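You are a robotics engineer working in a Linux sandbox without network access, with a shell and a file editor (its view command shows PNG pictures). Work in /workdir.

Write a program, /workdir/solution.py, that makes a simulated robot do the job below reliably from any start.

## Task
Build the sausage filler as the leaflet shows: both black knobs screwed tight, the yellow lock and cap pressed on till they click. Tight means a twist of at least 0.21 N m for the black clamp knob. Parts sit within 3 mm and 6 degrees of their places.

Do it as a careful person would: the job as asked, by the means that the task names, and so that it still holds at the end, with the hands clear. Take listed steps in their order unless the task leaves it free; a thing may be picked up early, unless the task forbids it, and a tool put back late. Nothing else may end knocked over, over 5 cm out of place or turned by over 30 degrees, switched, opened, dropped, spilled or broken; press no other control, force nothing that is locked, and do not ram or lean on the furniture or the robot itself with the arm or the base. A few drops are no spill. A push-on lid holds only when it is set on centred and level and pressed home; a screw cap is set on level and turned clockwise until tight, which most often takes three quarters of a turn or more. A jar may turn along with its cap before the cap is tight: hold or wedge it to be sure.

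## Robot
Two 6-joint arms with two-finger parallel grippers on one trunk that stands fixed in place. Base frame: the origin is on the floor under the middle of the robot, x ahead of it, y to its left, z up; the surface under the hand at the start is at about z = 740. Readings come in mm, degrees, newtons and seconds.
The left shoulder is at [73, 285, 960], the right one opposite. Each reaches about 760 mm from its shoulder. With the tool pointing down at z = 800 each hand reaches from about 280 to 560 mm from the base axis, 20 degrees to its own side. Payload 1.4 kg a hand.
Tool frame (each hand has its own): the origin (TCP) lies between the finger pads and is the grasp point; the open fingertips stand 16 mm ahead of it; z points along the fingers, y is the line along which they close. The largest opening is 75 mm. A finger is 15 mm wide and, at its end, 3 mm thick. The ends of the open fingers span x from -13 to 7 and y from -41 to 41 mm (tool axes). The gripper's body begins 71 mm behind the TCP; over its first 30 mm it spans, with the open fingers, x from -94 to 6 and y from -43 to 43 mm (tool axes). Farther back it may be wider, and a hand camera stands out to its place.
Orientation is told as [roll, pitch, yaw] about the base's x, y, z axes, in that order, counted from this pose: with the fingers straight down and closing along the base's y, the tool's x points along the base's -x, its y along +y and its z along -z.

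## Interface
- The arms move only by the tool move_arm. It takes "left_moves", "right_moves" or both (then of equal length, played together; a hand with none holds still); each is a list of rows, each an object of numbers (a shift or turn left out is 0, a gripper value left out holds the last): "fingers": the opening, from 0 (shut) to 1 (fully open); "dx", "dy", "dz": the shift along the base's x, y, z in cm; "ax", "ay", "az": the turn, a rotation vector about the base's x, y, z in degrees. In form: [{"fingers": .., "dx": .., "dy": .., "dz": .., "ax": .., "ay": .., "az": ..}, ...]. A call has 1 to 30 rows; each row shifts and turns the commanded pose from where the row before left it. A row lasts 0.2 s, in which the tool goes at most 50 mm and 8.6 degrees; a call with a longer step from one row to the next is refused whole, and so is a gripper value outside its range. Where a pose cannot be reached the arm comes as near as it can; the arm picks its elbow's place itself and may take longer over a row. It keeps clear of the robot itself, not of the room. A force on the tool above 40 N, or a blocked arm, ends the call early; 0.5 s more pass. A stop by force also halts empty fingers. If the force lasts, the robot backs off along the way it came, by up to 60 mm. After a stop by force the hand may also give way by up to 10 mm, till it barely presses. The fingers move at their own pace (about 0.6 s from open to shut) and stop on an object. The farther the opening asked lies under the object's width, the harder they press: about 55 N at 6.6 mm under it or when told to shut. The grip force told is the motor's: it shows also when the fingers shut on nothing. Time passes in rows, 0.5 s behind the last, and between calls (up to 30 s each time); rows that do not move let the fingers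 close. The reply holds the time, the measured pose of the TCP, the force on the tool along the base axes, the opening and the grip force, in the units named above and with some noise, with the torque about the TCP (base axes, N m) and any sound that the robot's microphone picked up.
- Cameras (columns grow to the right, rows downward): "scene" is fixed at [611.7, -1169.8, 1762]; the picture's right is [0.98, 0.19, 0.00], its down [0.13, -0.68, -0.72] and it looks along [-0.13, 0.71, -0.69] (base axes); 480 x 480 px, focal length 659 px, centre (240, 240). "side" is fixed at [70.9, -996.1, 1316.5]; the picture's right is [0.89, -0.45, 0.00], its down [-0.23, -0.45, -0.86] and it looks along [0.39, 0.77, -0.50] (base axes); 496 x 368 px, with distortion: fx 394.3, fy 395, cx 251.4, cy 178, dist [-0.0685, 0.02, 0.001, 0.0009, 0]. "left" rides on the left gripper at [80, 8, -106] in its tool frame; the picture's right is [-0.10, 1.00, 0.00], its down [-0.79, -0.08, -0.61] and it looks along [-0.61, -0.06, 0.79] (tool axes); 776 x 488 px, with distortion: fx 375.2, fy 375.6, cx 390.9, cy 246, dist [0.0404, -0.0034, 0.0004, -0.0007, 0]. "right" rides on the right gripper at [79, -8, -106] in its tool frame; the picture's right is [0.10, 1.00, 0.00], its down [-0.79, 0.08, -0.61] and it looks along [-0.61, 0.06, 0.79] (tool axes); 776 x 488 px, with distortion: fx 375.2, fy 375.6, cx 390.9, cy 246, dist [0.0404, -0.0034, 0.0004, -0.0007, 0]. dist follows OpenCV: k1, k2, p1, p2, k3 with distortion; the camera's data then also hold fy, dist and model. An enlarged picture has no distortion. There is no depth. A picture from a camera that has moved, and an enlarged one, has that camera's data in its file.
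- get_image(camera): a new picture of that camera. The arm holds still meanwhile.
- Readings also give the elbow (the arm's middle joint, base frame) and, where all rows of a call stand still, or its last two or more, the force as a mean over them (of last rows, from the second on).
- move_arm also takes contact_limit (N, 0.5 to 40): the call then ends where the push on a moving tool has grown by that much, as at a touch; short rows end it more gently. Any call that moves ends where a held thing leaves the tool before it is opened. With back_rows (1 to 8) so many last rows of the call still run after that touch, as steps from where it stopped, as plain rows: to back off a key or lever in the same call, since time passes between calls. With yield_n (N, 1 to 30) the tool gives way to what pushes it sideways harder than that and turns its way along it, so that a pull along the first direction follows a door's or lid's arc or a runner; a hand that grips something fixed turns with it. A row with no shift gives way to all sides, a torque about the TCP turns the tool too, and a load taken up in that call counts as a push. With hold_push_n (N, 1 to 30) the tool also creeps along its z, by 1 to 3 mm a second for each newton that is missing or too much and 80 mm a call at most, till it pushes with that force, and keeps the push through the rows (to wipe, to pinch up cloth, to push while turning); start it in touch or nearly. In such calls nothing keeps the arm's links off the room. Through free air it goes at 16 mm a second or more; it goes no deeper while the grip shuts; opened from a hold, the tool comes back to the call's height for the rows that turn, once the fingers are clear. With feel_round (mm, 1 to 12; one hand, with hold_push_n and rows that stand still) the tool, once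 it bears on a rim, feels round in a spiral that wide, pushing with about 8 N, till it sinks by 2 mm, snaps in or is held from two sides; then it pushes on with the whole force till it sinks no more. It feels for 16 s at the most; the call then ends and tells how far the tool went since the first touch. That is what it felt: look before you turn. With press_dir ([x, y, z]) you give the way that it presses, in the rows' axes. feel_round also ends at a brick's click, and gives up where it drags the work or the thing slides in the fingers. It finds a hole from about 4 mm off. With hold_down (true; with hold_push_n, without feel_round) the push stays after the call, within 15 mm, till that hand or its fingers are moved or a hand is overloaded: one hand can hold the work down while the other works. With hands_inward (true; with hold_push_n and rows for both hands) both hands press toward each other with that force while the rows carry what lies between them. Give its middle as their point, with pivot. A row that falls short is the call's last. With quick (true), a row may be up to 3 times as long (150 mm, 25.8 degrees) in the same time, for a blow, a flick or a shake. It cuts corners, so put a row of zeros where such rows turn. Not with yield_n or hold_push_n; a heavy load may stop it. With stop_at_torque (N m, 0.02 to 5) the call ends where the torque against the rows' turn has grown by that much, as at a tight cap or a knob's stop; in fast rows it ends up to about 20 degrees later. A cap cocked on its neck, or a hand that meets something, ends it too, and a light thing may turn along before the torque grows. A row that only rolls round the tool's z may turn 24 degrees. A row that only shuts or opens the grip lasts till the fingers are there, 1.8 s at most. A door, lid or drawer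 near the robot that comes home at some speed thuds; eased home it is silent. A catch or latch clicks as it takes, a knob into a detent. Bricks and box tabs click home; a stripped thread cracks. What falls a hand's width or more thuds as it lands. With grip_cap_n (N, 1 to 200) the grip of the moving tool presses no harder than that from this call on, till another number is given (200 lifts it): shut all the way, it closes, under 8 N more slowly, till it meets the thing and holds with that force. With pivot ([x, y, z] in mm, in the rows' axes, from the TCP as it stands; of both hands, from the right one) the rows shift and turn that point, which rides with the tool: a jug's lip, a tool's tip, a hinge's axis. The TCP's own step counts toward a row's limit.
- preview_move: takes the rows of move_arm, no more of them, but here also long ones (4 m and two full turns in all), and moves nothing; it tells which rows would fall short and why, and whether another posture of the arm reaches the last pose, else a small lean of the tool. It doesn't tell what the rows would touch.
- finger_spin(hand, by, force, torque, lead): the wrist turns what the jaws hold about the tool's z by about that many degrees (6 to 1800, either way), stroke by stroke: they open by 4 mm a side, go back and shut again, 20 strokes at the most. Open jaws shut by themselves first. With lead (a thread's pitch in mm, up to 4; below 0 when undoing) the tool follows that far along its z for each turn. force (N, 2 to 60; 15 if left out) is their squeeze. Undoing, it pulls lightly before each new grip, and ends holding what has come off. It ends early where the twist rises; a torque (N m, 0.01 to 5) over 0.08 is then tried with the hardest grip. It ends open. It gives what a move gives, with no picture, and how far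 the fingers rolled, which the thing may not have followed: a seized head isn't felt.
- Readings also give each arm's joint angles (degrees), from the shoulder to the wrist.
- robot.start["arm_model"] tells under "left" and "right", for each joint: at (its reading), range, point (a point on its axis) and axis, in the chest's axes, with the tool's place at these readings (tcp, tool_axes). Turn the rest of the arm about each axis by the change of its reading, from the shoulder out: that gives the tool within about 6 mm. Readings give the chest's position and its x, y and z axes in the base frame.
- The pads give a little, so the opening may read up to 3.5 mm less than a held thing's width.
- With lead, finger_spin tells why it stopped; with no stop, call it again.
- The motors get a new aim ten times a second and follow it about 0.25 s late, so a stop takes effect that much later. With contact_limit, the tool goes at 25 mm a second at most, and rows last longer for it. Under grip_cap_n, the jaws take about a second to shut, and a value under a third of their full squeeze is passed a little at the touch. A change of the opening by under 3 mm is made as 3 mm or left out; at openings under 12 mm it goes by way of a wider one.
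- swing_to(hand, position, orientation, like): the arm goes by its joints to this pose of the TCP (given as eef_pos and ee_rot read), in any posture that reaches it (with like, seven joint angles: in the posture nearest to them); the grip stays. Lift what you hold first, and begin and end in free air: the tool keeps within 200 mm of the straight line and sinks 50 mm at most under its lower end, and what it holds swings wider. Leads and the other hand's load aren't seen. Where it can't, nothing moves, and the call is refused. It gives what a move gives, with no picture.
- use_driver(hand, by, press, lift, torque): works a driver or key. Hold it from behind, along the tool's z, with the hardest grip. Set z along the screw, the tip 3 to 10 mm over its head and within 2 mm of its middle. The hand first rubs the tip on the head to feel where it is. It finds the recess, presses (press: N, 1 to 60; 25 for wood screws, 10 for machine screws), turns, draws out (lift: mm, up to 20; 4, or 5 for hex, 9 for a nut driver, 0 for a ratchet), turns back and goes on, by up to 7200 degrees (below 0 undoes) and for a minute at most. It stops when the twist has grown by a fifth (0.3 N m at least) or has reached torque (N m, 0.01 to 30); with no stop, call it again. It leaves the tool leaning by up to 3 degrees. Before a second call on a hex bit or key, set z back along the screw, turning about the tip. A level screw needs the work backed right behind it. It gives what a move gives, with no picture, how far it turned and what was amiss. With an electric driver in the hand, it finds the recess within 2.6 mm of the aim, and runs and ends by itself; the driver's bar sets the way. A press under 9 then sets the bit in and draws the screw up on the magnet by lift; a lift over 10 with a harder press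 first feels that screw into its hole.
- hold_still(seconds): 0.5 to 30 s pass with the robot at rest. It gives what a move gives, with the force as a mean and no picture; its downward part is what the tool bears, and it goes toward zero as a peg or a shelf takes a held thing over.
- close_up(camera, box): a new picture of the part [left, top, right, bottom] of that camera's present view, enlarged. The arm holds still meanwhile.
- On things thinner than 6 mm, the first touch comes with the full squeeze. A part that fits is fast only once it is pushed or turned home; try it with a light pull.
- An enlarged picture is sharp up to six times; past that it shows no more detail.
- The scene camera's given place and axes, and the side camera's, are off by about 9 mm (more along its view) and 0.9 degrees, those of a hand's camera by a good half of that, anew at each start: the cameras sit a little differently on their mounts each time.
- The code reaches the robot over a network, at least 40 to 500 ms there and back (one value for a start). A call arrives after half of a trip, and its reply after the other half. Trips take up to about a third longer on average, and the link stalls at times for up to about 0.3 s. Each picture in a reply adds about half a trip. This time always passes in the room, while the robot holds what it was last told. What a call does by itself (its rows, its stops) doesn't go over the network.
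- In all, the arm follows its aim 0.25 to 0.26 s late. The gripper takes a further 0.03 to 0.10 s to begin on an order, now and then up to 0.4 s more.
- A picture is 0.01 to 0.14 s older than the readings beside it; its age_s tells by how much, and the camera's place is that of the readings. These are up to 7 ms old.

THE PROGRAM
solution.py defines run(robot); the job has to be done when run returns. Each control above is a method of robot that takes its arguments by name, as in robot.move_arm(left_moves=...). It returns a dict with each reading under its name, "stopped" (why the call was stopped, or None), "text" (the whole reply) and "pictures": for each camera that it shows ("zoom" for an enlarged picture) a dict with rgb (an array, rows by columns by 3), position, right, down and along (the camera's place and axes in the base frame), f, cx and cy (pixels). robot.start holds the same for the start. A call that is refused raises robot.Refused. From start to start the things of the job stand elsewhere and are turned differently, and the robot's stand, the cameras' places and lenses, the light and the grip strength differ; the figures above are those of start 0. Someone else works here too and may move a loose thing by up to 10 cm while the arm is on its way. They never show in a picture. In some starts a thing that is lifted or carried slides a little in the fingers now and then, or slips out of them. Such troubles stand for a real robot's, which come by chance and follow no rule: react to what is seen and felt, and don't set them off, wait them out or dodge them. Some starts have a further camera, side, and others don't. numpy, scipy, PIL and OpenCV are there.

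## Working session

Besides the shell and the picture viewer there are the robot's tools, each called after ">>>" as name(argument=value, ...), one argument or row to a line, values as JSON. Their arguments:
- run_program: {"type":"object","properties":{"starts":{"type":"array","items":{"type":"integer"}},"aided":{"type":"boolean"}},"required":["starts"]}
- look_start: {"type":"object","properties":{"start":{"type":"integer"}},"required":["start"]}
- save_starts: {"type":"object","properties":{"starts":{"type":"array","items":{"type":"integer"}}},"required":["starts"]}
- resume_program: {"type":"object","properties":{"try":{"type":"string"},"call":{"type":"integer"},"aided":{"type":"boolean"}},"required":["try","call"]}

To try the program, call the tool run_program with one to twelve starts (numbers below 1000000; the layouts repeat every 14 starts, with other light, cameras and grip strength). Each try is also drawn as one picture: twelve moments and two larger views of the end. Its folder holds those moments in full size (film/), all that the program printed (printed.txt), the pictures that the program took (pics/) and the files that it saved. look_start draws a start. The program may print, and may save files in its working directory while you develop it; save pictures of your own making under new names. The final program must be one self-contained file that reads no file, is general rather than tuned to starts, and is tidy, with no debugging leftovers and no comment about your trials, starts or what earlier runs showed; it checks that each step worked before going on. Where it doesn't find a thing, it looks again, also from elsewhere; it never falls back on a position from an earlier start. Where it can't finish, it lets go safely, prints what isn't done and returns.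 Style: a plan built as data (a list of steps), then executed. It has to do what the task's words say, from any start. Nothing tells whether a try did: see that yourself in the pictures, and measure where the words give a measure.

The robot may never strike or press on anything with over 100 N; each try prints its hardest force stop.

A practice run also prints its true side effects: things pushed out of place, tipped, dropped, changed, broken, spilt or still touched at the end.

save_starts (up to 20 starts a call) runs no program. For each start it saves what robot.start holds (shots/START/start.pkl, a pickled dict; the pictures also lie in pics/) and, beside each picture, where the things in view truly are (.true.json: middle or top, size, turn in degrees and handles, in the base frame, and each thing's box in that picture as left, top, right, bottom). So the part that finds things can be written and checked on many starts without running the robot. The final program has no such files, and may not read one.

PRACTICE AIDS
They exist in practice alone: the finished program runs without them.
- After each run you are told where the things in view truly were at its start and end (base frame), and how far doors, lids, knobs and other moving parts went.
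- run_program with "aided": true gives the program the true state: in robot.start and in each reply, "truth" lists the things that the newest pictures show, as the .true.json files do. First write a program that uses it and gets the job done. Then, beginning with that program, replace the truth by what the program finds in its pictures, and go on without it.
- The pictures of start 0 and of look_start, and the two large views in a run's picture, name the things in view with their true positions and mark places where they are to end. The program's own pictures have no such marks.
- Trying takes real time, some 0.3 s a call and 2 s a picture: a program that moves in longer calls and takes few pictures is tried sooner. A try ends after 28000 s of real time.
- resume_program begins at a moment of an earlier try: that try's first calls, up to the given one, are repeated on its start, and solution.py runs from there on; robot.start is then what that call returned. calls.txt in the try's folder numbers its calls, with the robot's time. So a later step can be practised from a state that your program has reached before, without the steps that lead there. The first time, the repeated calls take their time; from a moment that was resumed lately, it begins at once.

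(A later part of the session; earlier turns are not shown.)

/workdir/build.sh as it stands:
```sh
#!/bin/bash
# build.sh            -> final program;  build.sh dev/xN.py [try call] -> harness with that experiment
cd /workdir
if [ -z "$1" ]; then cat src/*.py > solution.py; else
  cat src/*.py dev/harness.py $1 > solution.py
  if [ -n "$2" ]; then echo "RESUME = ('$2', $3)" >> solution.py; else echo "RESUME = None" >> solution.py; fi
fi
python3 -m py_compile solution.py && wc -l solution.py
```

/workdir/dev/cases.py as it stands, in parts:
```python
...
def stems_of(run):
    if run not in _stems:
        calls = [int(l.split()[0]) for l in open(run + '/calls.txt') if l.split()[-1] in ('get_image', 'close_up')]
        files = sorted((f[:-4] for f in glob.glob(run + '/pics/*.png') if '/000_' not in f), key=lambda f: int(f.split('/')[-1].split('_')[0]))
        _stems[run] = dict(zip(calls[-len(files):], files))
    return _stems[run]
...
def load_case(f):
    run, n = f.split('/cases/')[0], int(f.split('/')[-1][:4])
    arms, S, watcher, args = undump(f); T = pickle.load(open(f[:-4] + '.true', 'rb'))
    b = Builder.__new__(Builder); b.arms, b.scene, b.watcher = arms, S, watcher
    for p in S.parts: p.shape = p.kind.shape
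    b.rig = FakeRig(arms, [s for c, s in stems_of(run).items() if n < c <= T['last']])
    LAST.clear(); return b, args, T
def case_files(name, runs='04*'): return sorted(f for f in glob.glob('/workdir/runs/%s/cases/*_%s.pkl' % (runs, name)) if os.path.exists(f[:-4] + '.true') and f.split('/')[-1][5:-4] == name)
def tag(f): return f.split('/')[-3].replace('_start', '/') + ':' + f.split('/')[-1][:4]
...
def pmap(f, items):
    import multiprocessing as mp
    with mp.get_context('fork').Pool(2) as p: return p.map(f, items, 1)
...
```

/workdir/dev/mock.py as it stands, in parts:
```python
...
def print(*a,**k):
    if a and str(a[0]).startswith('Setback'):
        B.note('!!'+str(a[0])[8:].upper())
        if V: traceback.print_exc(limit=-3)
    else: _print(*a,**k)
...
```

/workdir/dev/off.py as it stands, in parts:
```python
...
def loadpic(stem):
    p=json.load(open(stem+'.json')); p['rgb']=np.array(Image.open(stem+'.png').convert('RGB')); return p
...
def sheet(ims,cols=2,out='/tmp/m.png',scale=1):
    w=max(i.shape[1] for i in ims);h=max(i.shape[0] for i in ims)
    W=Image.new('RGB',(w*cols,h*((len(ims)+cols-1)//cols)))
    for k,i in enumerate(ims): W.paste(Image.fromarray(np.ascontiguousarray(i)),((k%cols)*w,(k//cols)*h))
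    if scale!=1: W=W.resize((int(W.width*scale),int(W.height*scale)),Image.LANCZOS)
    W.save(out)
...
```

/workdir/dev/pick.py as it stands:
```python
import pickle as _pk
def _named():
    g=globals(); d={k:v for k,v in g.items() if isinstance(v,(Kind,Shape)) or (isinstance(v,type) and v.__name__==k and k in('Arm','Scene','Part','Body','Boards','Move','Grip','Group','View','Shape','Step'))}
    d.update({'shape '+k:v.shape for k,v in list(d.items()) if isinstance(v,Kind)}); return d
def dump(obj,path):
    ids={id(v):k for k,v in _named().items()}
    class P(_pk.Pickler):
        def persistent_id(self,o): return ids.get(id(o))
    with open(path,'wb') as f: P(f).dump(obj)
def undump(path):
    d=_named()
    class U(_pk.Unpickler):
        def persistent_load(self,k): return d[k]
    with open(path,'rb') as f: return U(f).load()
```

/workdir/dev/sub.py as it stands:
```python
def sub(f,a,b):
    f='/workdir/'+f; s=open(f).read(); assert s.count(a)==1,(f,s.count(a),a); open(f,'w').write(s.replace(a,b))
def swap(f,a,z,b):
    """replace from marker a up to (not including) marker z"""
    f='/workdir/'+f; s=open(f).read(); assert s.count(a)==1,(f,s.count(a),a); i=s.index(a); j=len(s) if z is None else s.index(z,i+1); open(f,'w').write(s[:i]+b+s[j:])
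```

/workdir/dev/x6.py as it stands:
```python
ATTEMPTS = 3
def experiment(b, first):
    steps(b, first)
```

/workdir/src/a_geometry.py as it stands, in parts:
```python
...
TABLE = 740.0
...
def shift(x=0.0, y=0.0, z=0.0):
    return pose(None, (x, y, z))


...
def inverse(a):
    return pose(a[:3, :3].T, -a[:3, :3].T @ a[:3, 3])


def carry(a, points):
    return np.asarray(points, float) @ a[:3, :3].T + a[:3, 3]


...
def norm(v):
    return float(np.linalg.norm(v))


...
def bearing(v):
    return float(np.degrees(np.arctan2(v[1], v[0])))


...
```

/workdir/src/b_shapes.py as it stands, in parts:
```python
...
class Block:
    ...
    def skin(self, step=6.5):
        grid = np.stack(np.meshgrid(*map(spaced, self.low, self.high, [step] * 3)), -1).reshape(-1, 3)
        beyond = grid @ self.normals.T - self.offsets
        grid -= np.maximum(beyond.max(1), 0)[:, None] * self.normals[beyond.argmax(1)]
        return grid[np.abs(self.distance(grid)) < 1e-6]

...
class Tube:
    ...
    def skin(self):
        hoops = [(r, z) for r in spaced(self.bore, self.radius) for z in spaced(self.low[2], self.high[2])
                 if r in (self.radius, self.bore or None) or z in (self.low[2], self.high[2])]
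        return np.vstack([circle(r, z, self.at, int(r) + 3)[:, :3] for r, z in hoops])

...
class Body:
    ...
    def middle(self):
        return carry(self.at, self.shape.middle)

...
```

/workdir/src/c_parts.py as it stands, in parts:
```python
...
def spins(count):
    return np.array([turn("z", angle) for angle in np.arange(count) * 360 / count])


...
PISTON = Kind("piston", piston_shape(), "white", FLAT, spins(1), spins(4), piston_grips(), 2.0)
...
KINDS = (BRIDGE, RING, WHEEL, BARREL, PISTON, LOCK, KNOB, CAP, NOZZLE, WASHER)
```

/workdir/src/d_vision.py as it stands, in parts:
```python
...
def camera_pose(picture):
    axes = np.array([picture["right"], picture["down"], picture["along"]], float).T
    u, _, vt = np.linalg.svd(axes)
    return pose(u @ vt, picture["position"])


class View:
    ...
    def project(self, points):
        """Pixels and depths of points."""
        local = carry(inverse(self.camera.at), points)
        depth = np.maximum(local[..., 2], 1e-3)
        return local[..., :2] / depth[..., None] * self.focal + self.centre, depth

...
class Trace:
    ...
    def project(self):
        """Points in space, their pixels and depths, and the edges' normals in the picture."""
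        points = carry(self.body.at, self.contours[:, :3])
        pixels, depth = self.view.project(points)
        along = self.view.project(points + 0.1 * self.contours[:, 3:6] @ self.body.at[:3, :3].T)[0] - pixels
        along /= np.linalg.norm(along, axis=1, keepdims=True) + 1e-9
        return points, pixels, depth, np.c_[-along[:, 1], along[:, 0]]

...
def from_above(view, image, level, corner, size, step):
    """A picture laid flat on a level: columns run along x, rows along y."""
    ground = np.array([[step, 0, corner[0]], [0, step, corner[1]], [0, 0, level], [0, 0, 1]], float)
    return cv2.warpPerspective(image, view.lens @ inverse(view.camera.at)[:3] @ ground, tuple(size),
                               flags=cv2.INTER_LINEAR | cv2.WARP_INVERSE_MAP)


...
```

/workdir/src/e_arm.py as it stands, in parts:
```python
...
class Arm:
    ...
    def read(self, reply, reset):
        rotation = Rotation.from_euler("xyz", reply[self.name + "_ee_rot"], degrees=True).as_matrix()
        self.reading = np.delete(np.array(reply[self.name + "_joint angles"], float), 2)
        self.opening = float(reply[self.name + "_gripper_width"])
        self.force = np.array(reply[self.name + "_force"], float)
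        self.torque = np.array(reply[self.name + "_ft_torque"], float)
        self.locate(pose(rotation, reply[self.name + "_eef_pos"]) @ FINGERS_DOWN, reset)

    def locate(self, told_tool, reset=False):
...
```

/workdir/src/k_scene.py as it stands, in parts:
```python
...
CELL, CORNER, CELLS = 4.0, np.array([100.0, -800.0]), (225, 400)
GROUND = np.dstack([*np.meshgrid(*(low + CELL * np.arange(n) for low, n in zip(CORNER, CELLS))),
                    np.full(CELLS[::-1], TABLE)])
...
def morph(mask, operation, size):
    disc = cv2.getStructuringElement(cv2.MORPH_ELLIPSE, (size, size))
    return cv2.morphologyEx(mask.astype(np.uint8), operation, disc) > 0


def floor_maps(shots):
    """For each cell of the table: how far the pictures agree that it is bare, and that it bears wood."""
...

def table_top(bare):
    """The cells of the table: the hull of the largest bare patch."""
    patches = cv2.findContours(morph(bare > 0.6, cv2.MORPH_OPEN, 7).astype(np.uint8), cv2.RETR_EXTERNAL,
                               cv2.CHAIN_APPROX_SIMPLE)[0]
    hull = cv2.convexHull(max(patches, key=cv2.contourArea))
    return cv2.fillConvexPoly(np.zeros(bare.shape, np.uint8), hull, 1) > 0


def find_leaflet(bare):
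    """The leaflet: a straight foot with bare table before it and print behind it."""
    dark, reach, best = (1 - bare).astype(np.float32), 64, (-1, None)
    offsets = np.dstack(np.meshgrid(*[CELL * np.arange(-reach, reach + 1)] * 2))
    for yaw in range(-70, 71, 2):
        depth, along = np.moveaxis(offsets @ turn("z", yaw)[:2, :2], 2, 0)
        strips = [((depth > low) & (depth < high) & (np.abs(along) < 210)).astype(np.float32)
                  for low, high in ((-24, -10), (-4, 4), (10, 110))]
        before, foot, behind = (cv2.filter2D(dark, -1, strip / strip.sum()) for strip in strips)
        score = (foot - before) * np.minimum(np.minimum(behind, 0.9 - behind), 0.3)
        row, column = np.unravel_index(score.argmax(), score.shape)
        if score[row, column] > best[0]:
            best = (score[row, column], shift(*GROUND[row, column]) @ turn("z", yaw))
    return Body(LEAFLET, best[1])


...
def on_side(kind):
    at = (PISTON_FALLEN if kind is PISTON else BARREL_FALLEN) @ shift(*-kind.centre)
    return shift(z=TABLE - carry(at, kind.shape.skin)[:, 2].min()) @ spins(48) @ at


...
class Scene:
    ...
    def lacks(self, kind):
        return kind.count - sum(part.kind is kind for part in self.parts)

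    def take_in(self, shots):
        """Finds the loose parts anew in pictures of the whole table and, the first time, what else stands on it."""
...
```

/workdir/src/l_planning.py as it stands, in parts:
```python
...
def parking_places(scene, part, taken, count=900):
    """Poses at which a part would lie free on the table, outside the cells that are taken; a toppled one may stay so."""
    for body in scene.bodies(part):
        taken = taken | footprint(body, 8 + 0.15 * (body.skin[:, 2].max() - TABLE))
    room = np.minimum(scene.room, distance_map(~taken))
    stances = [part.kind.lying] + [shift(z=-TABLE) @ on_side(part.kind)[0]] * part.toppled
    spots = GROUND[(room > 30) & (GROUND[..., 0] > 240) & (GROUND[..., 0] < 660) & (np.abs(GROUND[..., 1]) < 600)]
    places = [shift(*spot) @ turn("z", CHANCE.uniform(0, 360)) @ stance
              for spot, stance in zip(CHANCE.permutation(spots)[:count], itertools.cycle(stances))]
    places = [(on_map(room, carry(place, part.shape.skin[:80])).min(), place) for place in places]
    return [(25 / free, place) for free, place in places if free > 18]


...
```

View /tmp/m.png

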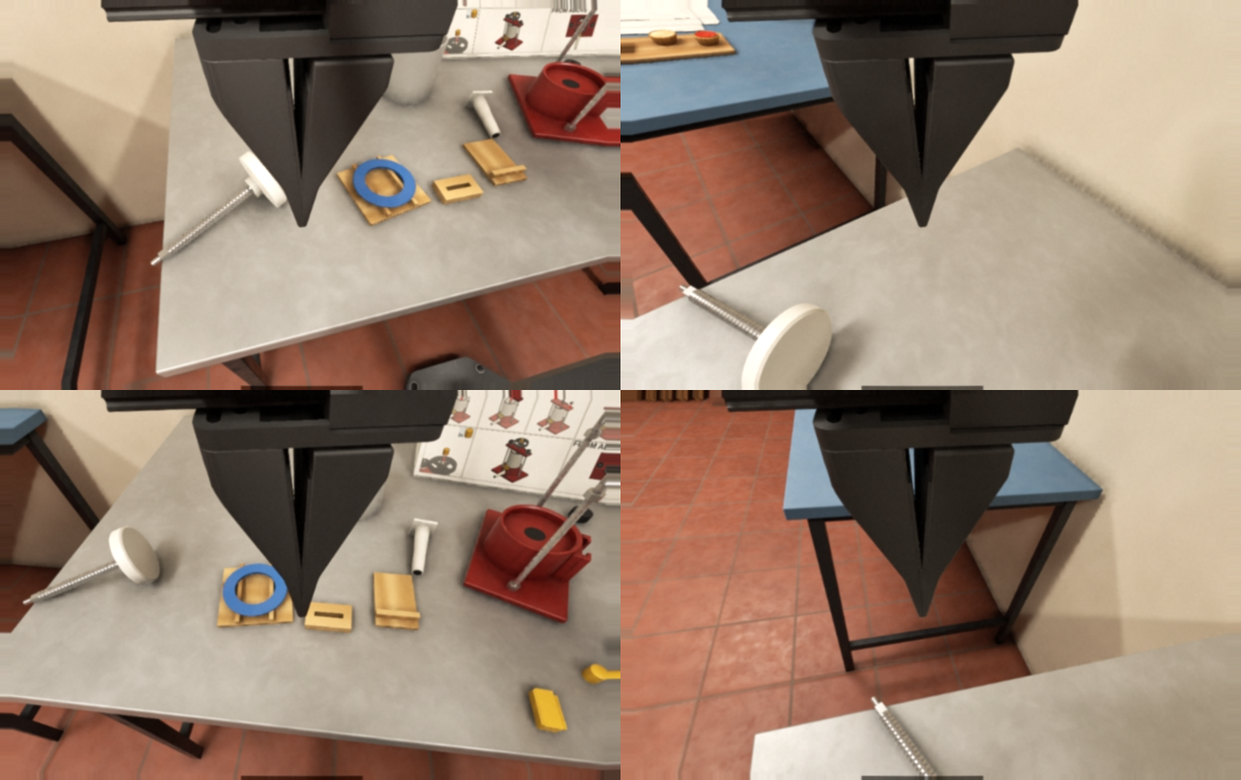

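```bash
cd /workdir; ls runs/047_start53/film | head -20; ls runs/047_start53/pics | sed -n 60,100p | tr '\n' ' '
```

```text
00_0s.png
01_11s.png
02_35s.png
03_51s.png
04_66s.png
05_90s.png
06_109s.png
07_159s.png
08_180s.png
09_203s.png
10_239s.png
11_252s.png
061_zoom.png 065_zoom.json 065_zoom.png 069_zoom.json 069_zoom.png 079_left.json 079_left.png 080_zoom.json 080_zoom.png 082_left.json 082_left.png 083_zoom.json 083_zoom.png 094_left.json 094_left.png 103_left.json 103_left.png 117_left.json 117_left.png 118_right.json 118_right.png 121_left.json 121_left.png 122_right.json 122_right.png 124_left.json 124_left.png 125_right.json 125_right.png 127_left.json 127_left.png 128_right.json 128_right.png 131_left.json 131_left.png 132_right.json 132_right.png 134_left.json 134_left.png 135_right.json 135_right.png 
```

```bash
cd /workdir; export OMP_NUM_THREADS=1 OPENBLAS_NUM_THREADS=1; cat > /tmp/t3.py <<'EOF'
exec(open('/workdir/dev/cases.py').read())
ims = []
for run in sys.argv[1:]:
    f = sorted(glob.glob('runs/%s/state_*.pkl' % run), key=lambda f: int(f.split('_')[-1][:-4]))[0]
    D = undump(f); arms, S = D['arms'], D['rest']['scene']
    st = stems_of('/workdir/runs/' + run); pics = [loadpic(s) for c, s in list(st.items())[6:20]]; shots = []
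    for k, p in enumerate(pics):
        arm = arms[k % 2]; arm.aim = arm.reading; arm.push = 0 * arm.aim; arm.locate(camera_pose(p) @ inverse(arm.told_mount), True); shots.append((arm, arm.sensed, p))
    tot, seen = np.zeros((*CELLS[::-1], 3)), np.zeros(CELLS[::-1])
    for v in map(view_of, shots):
        w = (v.project(GROUND)[1] > 50) * (300 / np.linalg.norm(GROUND - v.eye, axis=2)) ** 6 * from_above(v, v.clear.astype(np.float32), TABLE, CORNER, CELLS, CELL)
        tot += w[..., None] * from_above(v, np.exp(v.tone) - 25, TABLE, CORNER, CELLS, CELL); seen += w
    im = np.clip(tot / (seen[..., None] + 1e-9), 0, 255).astype(np.uint8)
    bare, wood = floor_maps(shots); top = table_top(bare)
    for m, c in ((top, (0, 255, 0)), (S.room > 18, (0, 0, 255))):
        cv2.drawContours(im, cv2.findContours(m.astype(np.uint8), cv2.RETR_LIST, cv2.CHAIN_APPROX_NONE)[0], -1, c, 1)
    for y in (-600, 600): im[int((y + 800) / 4), ::3] = 255, 0, 255
    im[::3, int((660 - 100) / 4)] = 255, 0, 255
    im = np.ascontiguousarray(im.transpose(1, 0, 2)[::-1, ::-1]); cv2.putText(im, run[-7:], (3, 14), 0, .5, (255, 0, 0)); ims.append(im)
sheet(ims, 3, scale=1.25)
EOF
rm -f /tmp/m.png; python3 /tmp/t3.py 047_start42 047_start53 047_start50 047_start45 046_start43 046_start44 046_start46 046_start48 046_start51 046_start52 046_start54 046_start55
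```

```text
(no output)
```

View /tmp/m.png

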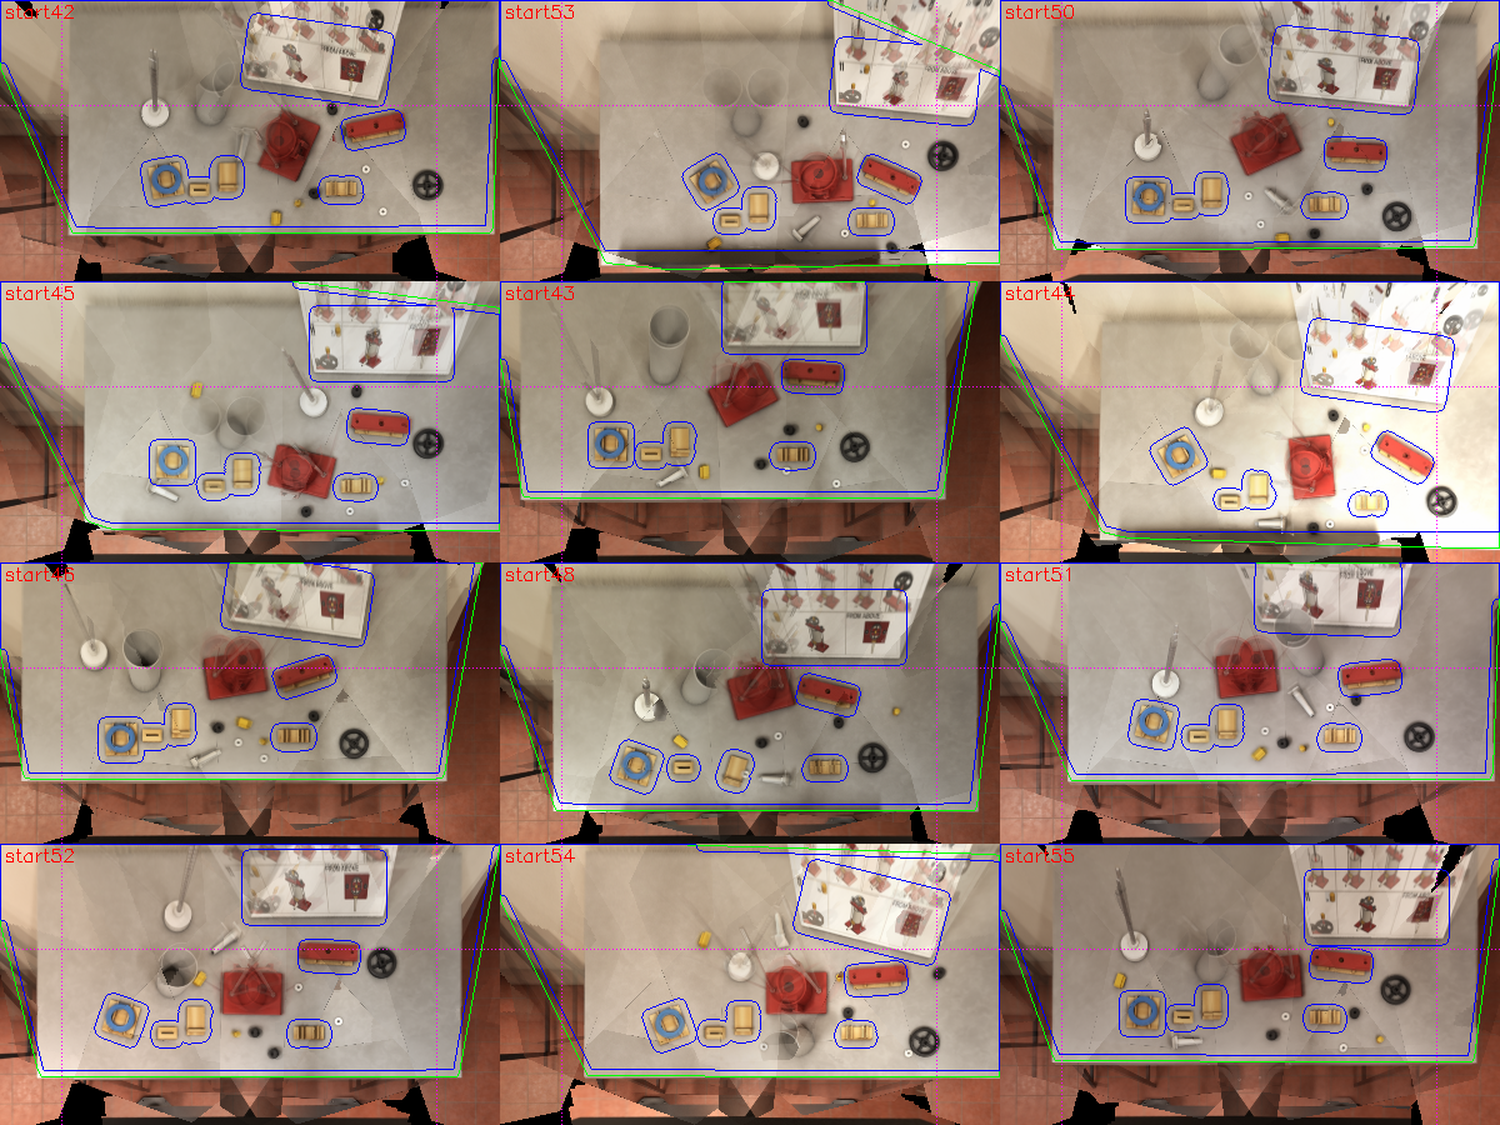

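```bash
cd /workdir; export OMP_NUM_THREADS=1 OPENBLAS_NUM_THREADS=1; cat > /tmp/ed.py <<'EOF'
exec(open('/workdir/dev/sub.py').read())
swap('src/k_scene.py', 'def table_top(bare):', 'def find_leaflet(', '''def table_top(bare):
    """The cells of the table: the hull of the largest bare patch, no wider than at its front, where no wall joins it."""
    patches = cv2.findContours(morph(bare > 0.6, cv2.MORPH_OPEN, 7).astype(np.uint8), cv2.RETR_EXTERNAL,
                               cv2.CHAIN_APPROX_NONE)[0]
    outline = max(patches, key=cv2.contourArea)[:, 0]
    front = outline[outline[:, 0] < outline[:, 0].min() + 160 / CELL, 1]
    outline[:, 1] = outline[:, 1].clip(front.min(), front.max())
    return cv2.fillConvexPoly(np.zeros(bare.shape, np.uint8), cv2.convexHull(outline), 1) > 0


''')
sub('src/k_scene.py', '''@ shift(*-kind.centre)
    return shift(z=TABLE - carry(at, kind.shape.skin)[:, 2].min()) @ spins(48) @ at''', '''@ shift(*-kind.shape.middle)
    return shift(z=TABLE - carry(at, kind.shape.skin)[:, 2].min()) @ spins(90) @ at''')
sub('src/l_planning.py', 'part.shape.skin[:80])).min(), place)', 'part.shape.skin[:200])).min(), place)')
EOF
python3 /tmp/ed.py; sed -i 's/, (S.room > 18, (0, 0, 255)))/,)/' /tmp/t3.py
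rm -f /tmp/m.png; python3 /tmp/t3.py 047_start42 047_start53 047_start50 047_start45 046_start43 046_start44 046_start46 046_start48 046_start51 046_start52 046_start54 046_start55
cat > /tmp/t1.py <<'EOF'
exec(open('/workdir/dev/cases.py').read())
_fp = find_parts; OUT = []
def find_parts(shots, stances, marks, others, depth):
    r = _fp(shots, stances, marks, others, depth)
    if depth == 4: OUT.append([(round(float(m), 2), p.middle.round().tolist(), round(bearing(p.at[:, 2]))) for m, p in r[:2]])
    return r
def one(f):
    b, args, T = load_case(f); shots = []; OUT.clear()
    for k, p in enumerate(b.rig.pics[:14]):
        arm = b.arms[k % 2]; arm.aim = arm.reading; arm.push = 0 * arm.aim; arm.locate(camera_pose(p) @ inverse(arm.told_mount), True); shots.append((arm, arm.sensed, p))
    t0 = time.process_time(); b.scene.take_in(shots)
    return '%s %s %s cpu %.0f' % (tag(f), [k.name for k in KINDS if b.scene.lacks(k)], OUT, time.process_time() - t0)
for r in pmap(one, case_files('look_round', '047_start[45][20]') + case_files('look_round', '046_start52')[:3]): print(r)
EOF
python3 /tmp/t1.py
```

```text
047/42:0088 [] [[(0.64, [407.0, 506.0, 762.0], 114), (0.51, [412.0, 512.0, 763.0], 111)]] cpu 41
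047/50:0088 ['piston'] [[(0.37, [370.0, 539.0, 762.0], -79)]] cpu 47
047/50:0165 [] [[(0.58, [422.0, 449.0, 764.0], -8), (0.26, [439.0, 382.0, 765.0], -98)]] cpu 47
046/52:0398 ['piston'] [[(0.38, [863.0, 292.0, 764.0], 56), (0.36, [337.0, 133.0, 764.0], 0)]] cpu 47
046/52:0437 ['piston'] [[(0.3, [860.0, 278.0, 762.0], 46), (0.25, [854.0, 295.0, 763.0], 59)]] cpu 34
046/52:0481 ['piston'] [[(0.3, [747.0, -252.0, 764.0], 76), (0.3, [867.0, 272.0, 764.0], 39)]] cpu 37
```

View /tmp/m.png

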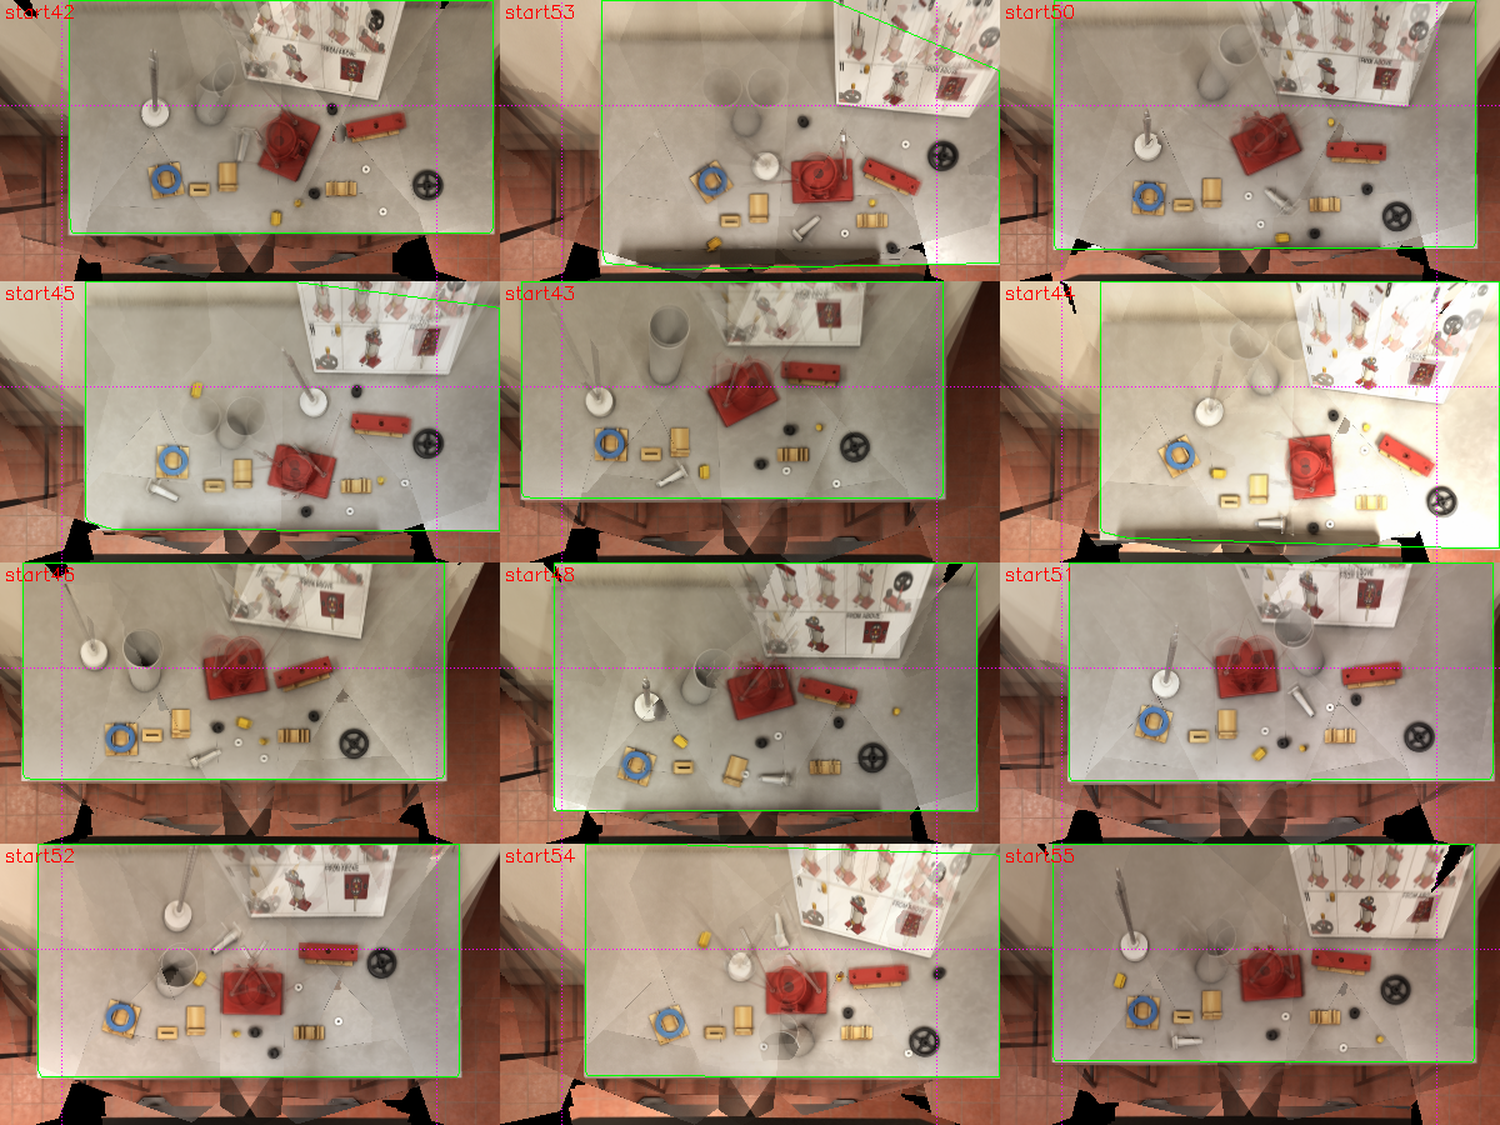

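```bash
cd /workdir; export OMP_NUM_THREADS=1 OPENBLAS_NUM_THREADS=1; sed -i 's/else BARREL_FALLEN) @ shift(\*-kind.shape.middle)/else BARREL_FALLEN) @ shift(*-kind.centre)/' src/k_scene.py; python3 /tmp/t1.py; python3 -c "
exec(open('/workdir/dev/off.py').read()); print(PISTON.centre, PISTON.shape.reach)"; grep -n "class Shape" -A62 src/b_shapes.py
```

```text
047/42:0088 [] [[(0.63, [406.0, 507.0, 762.0], 114), (0.42, [414.0, 494.0, 764.0], 116)]] cpu 43
047/50:0088 [] [[(0.56, [365.0, 539.0, 763.0], -73), (0.47, [364.0, 545.0, 764.0], -74)]] cpu 49
047/50:0165 [] [[(0.65, [421.0, 452.0, 762.0], -6), (0.26, [658.0, -133.0, 764.0], -81)]] cpu 46
046/52:0398 [] [[(0.56, [896.0, 258.0, 763.0], 21), (0.53, [885.0, 267.0, 764.0], 31)]] cpu 45
046/52:0437 ['piston'] [[(0.46, [894.0, 256.0, 762.0], 21), (0.4, [876.0, 278.0, 762.0], 39)]] cpu 31
046/52:0481 ['piston'] [[(0.49, [883.0, 267.0, 765.0], 32), (0.44, [888.0, 271.0, 763.0], 29)]] cpu 34
[-0.   -0.   39.09] 106.58537657671431
97:class Shape:
98-    """Solids, sharp edges and round walls (x, y, bottom, top, lower radius, upper radius)."""
99-
100-    def __init__(self, solids, edges=(), walls=()):
101-        self.solids, self.walls = solids, walls
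102-        self.edges = np.vstack(edges) if len(edges) else np.zeros((0, 9))
103-        self.low = np.min([s.low for s in solids], 0)
104-        self.high = np.max([s.high for s in solids], 0)
105-        self.middle, self.reach = (self.low + self.high) / 2, norm(self.high - self.low) / 2
106-
107-    @functools.cached_property
108-    def skin(self):
109-        points = np.vstack([s.skin() for s in self.solids])
110-        return np.random.default_rng(0).permutation(points[self.distance(points) > -0.5])
111-
112-    def distance(self, points):
113-        return np.min([s.distance(points) for s in self.solids], 0)
114-
115-    def hides(self, eye, points):
116-        return np.any([s.hides(eye, points) for s in self.solids], 0)
117-
118-    def contours(self, eye):
119-        """The sharp edges and the outlines of the round walls as seen from the eye."""
120-        found = [self.edges[((eye - self.edges[:, :3]) * self.edges[:, 6:]).sum(1) >= 0]]
121-        for x, y, bottom, top, lower, upper in self.walls:
122-            away = eye[:2] - (x, y)
123-            slope = (upper - lower) / (top - bottom)
124-            ratio = (lower + slope * (eye[2] - bottom)) / max(norm(away), 1e-6)
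125-            if abs(ratio) < 0.95:
126-                for a in np.arctan2(away[1], away[0]) + np.arccos(ratio) * np.array([1, -1]):
127-                    c, s = np.cos(a), np.sin(a)
128-                    found.append(line((x + lower * c, y + lower * s, bottom), (x + upper * c, y + upper * s, top)))
129-        return np.vstack(found)
130-
131-
132-class Body:
133-    """A shape or a camera at a pose; slack is how far (mm, degrees) a fit may move it."""
134-
135-    def __init__(self, shape, at, slack=None):
136-        self.shape, self.at, self.slack = shape, at, slack
137-
138-    def distance(self, points):
139-        return self.shape.distance(carry(inverse(self.at), points))
140-
141-    def gaps(self, points, far=75.0):
142-        """The distances of points, as far as they are not plainly greater than that."""
143-        gaps = np.full(len(points), far + 15)
144-        corners = carry(self.at, list(itertools.product(*zip(self.shape.low, self.shape.high))))
145-        near = np.flatnonzero(np.abs(points[:, 0] - corners[:, 0].mean()) < np.ptp(corners[:, 0]) / 2 + far)
146-        near = near[((points[near] > corners.min(0) - far) & (points[near] < corners.max(0) + far)).all(1)]
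147-        if len(near):
148-            gaps[near] = self.distance(points[near])
149-        return gaps
150-
151-    def hides(self, eye, points):
152-        back = inverse(self.at)
153-        return self.shape.hides(carry(back, eye), carry(back, points))
154-
155-    @property
156-    def middle(self):
157-        return carry(self.at, self.shape.middle)
158-
159-    @property
```

```bash
cd /workdir; rm -rf /tmp/src_bak9; cp -r src /tmp/src_bak9; sed -i 's/^ATTEMPTS = 3/ATTEMPTS = 6/' dev/x6.py; ./build.sh dev/x6.py; df -h /workdir | tail -1; du -sh runs
```

```text
3159 solution.py
/dev/vda        252G  9.1G   73G  12% /
6.9G	runs
```

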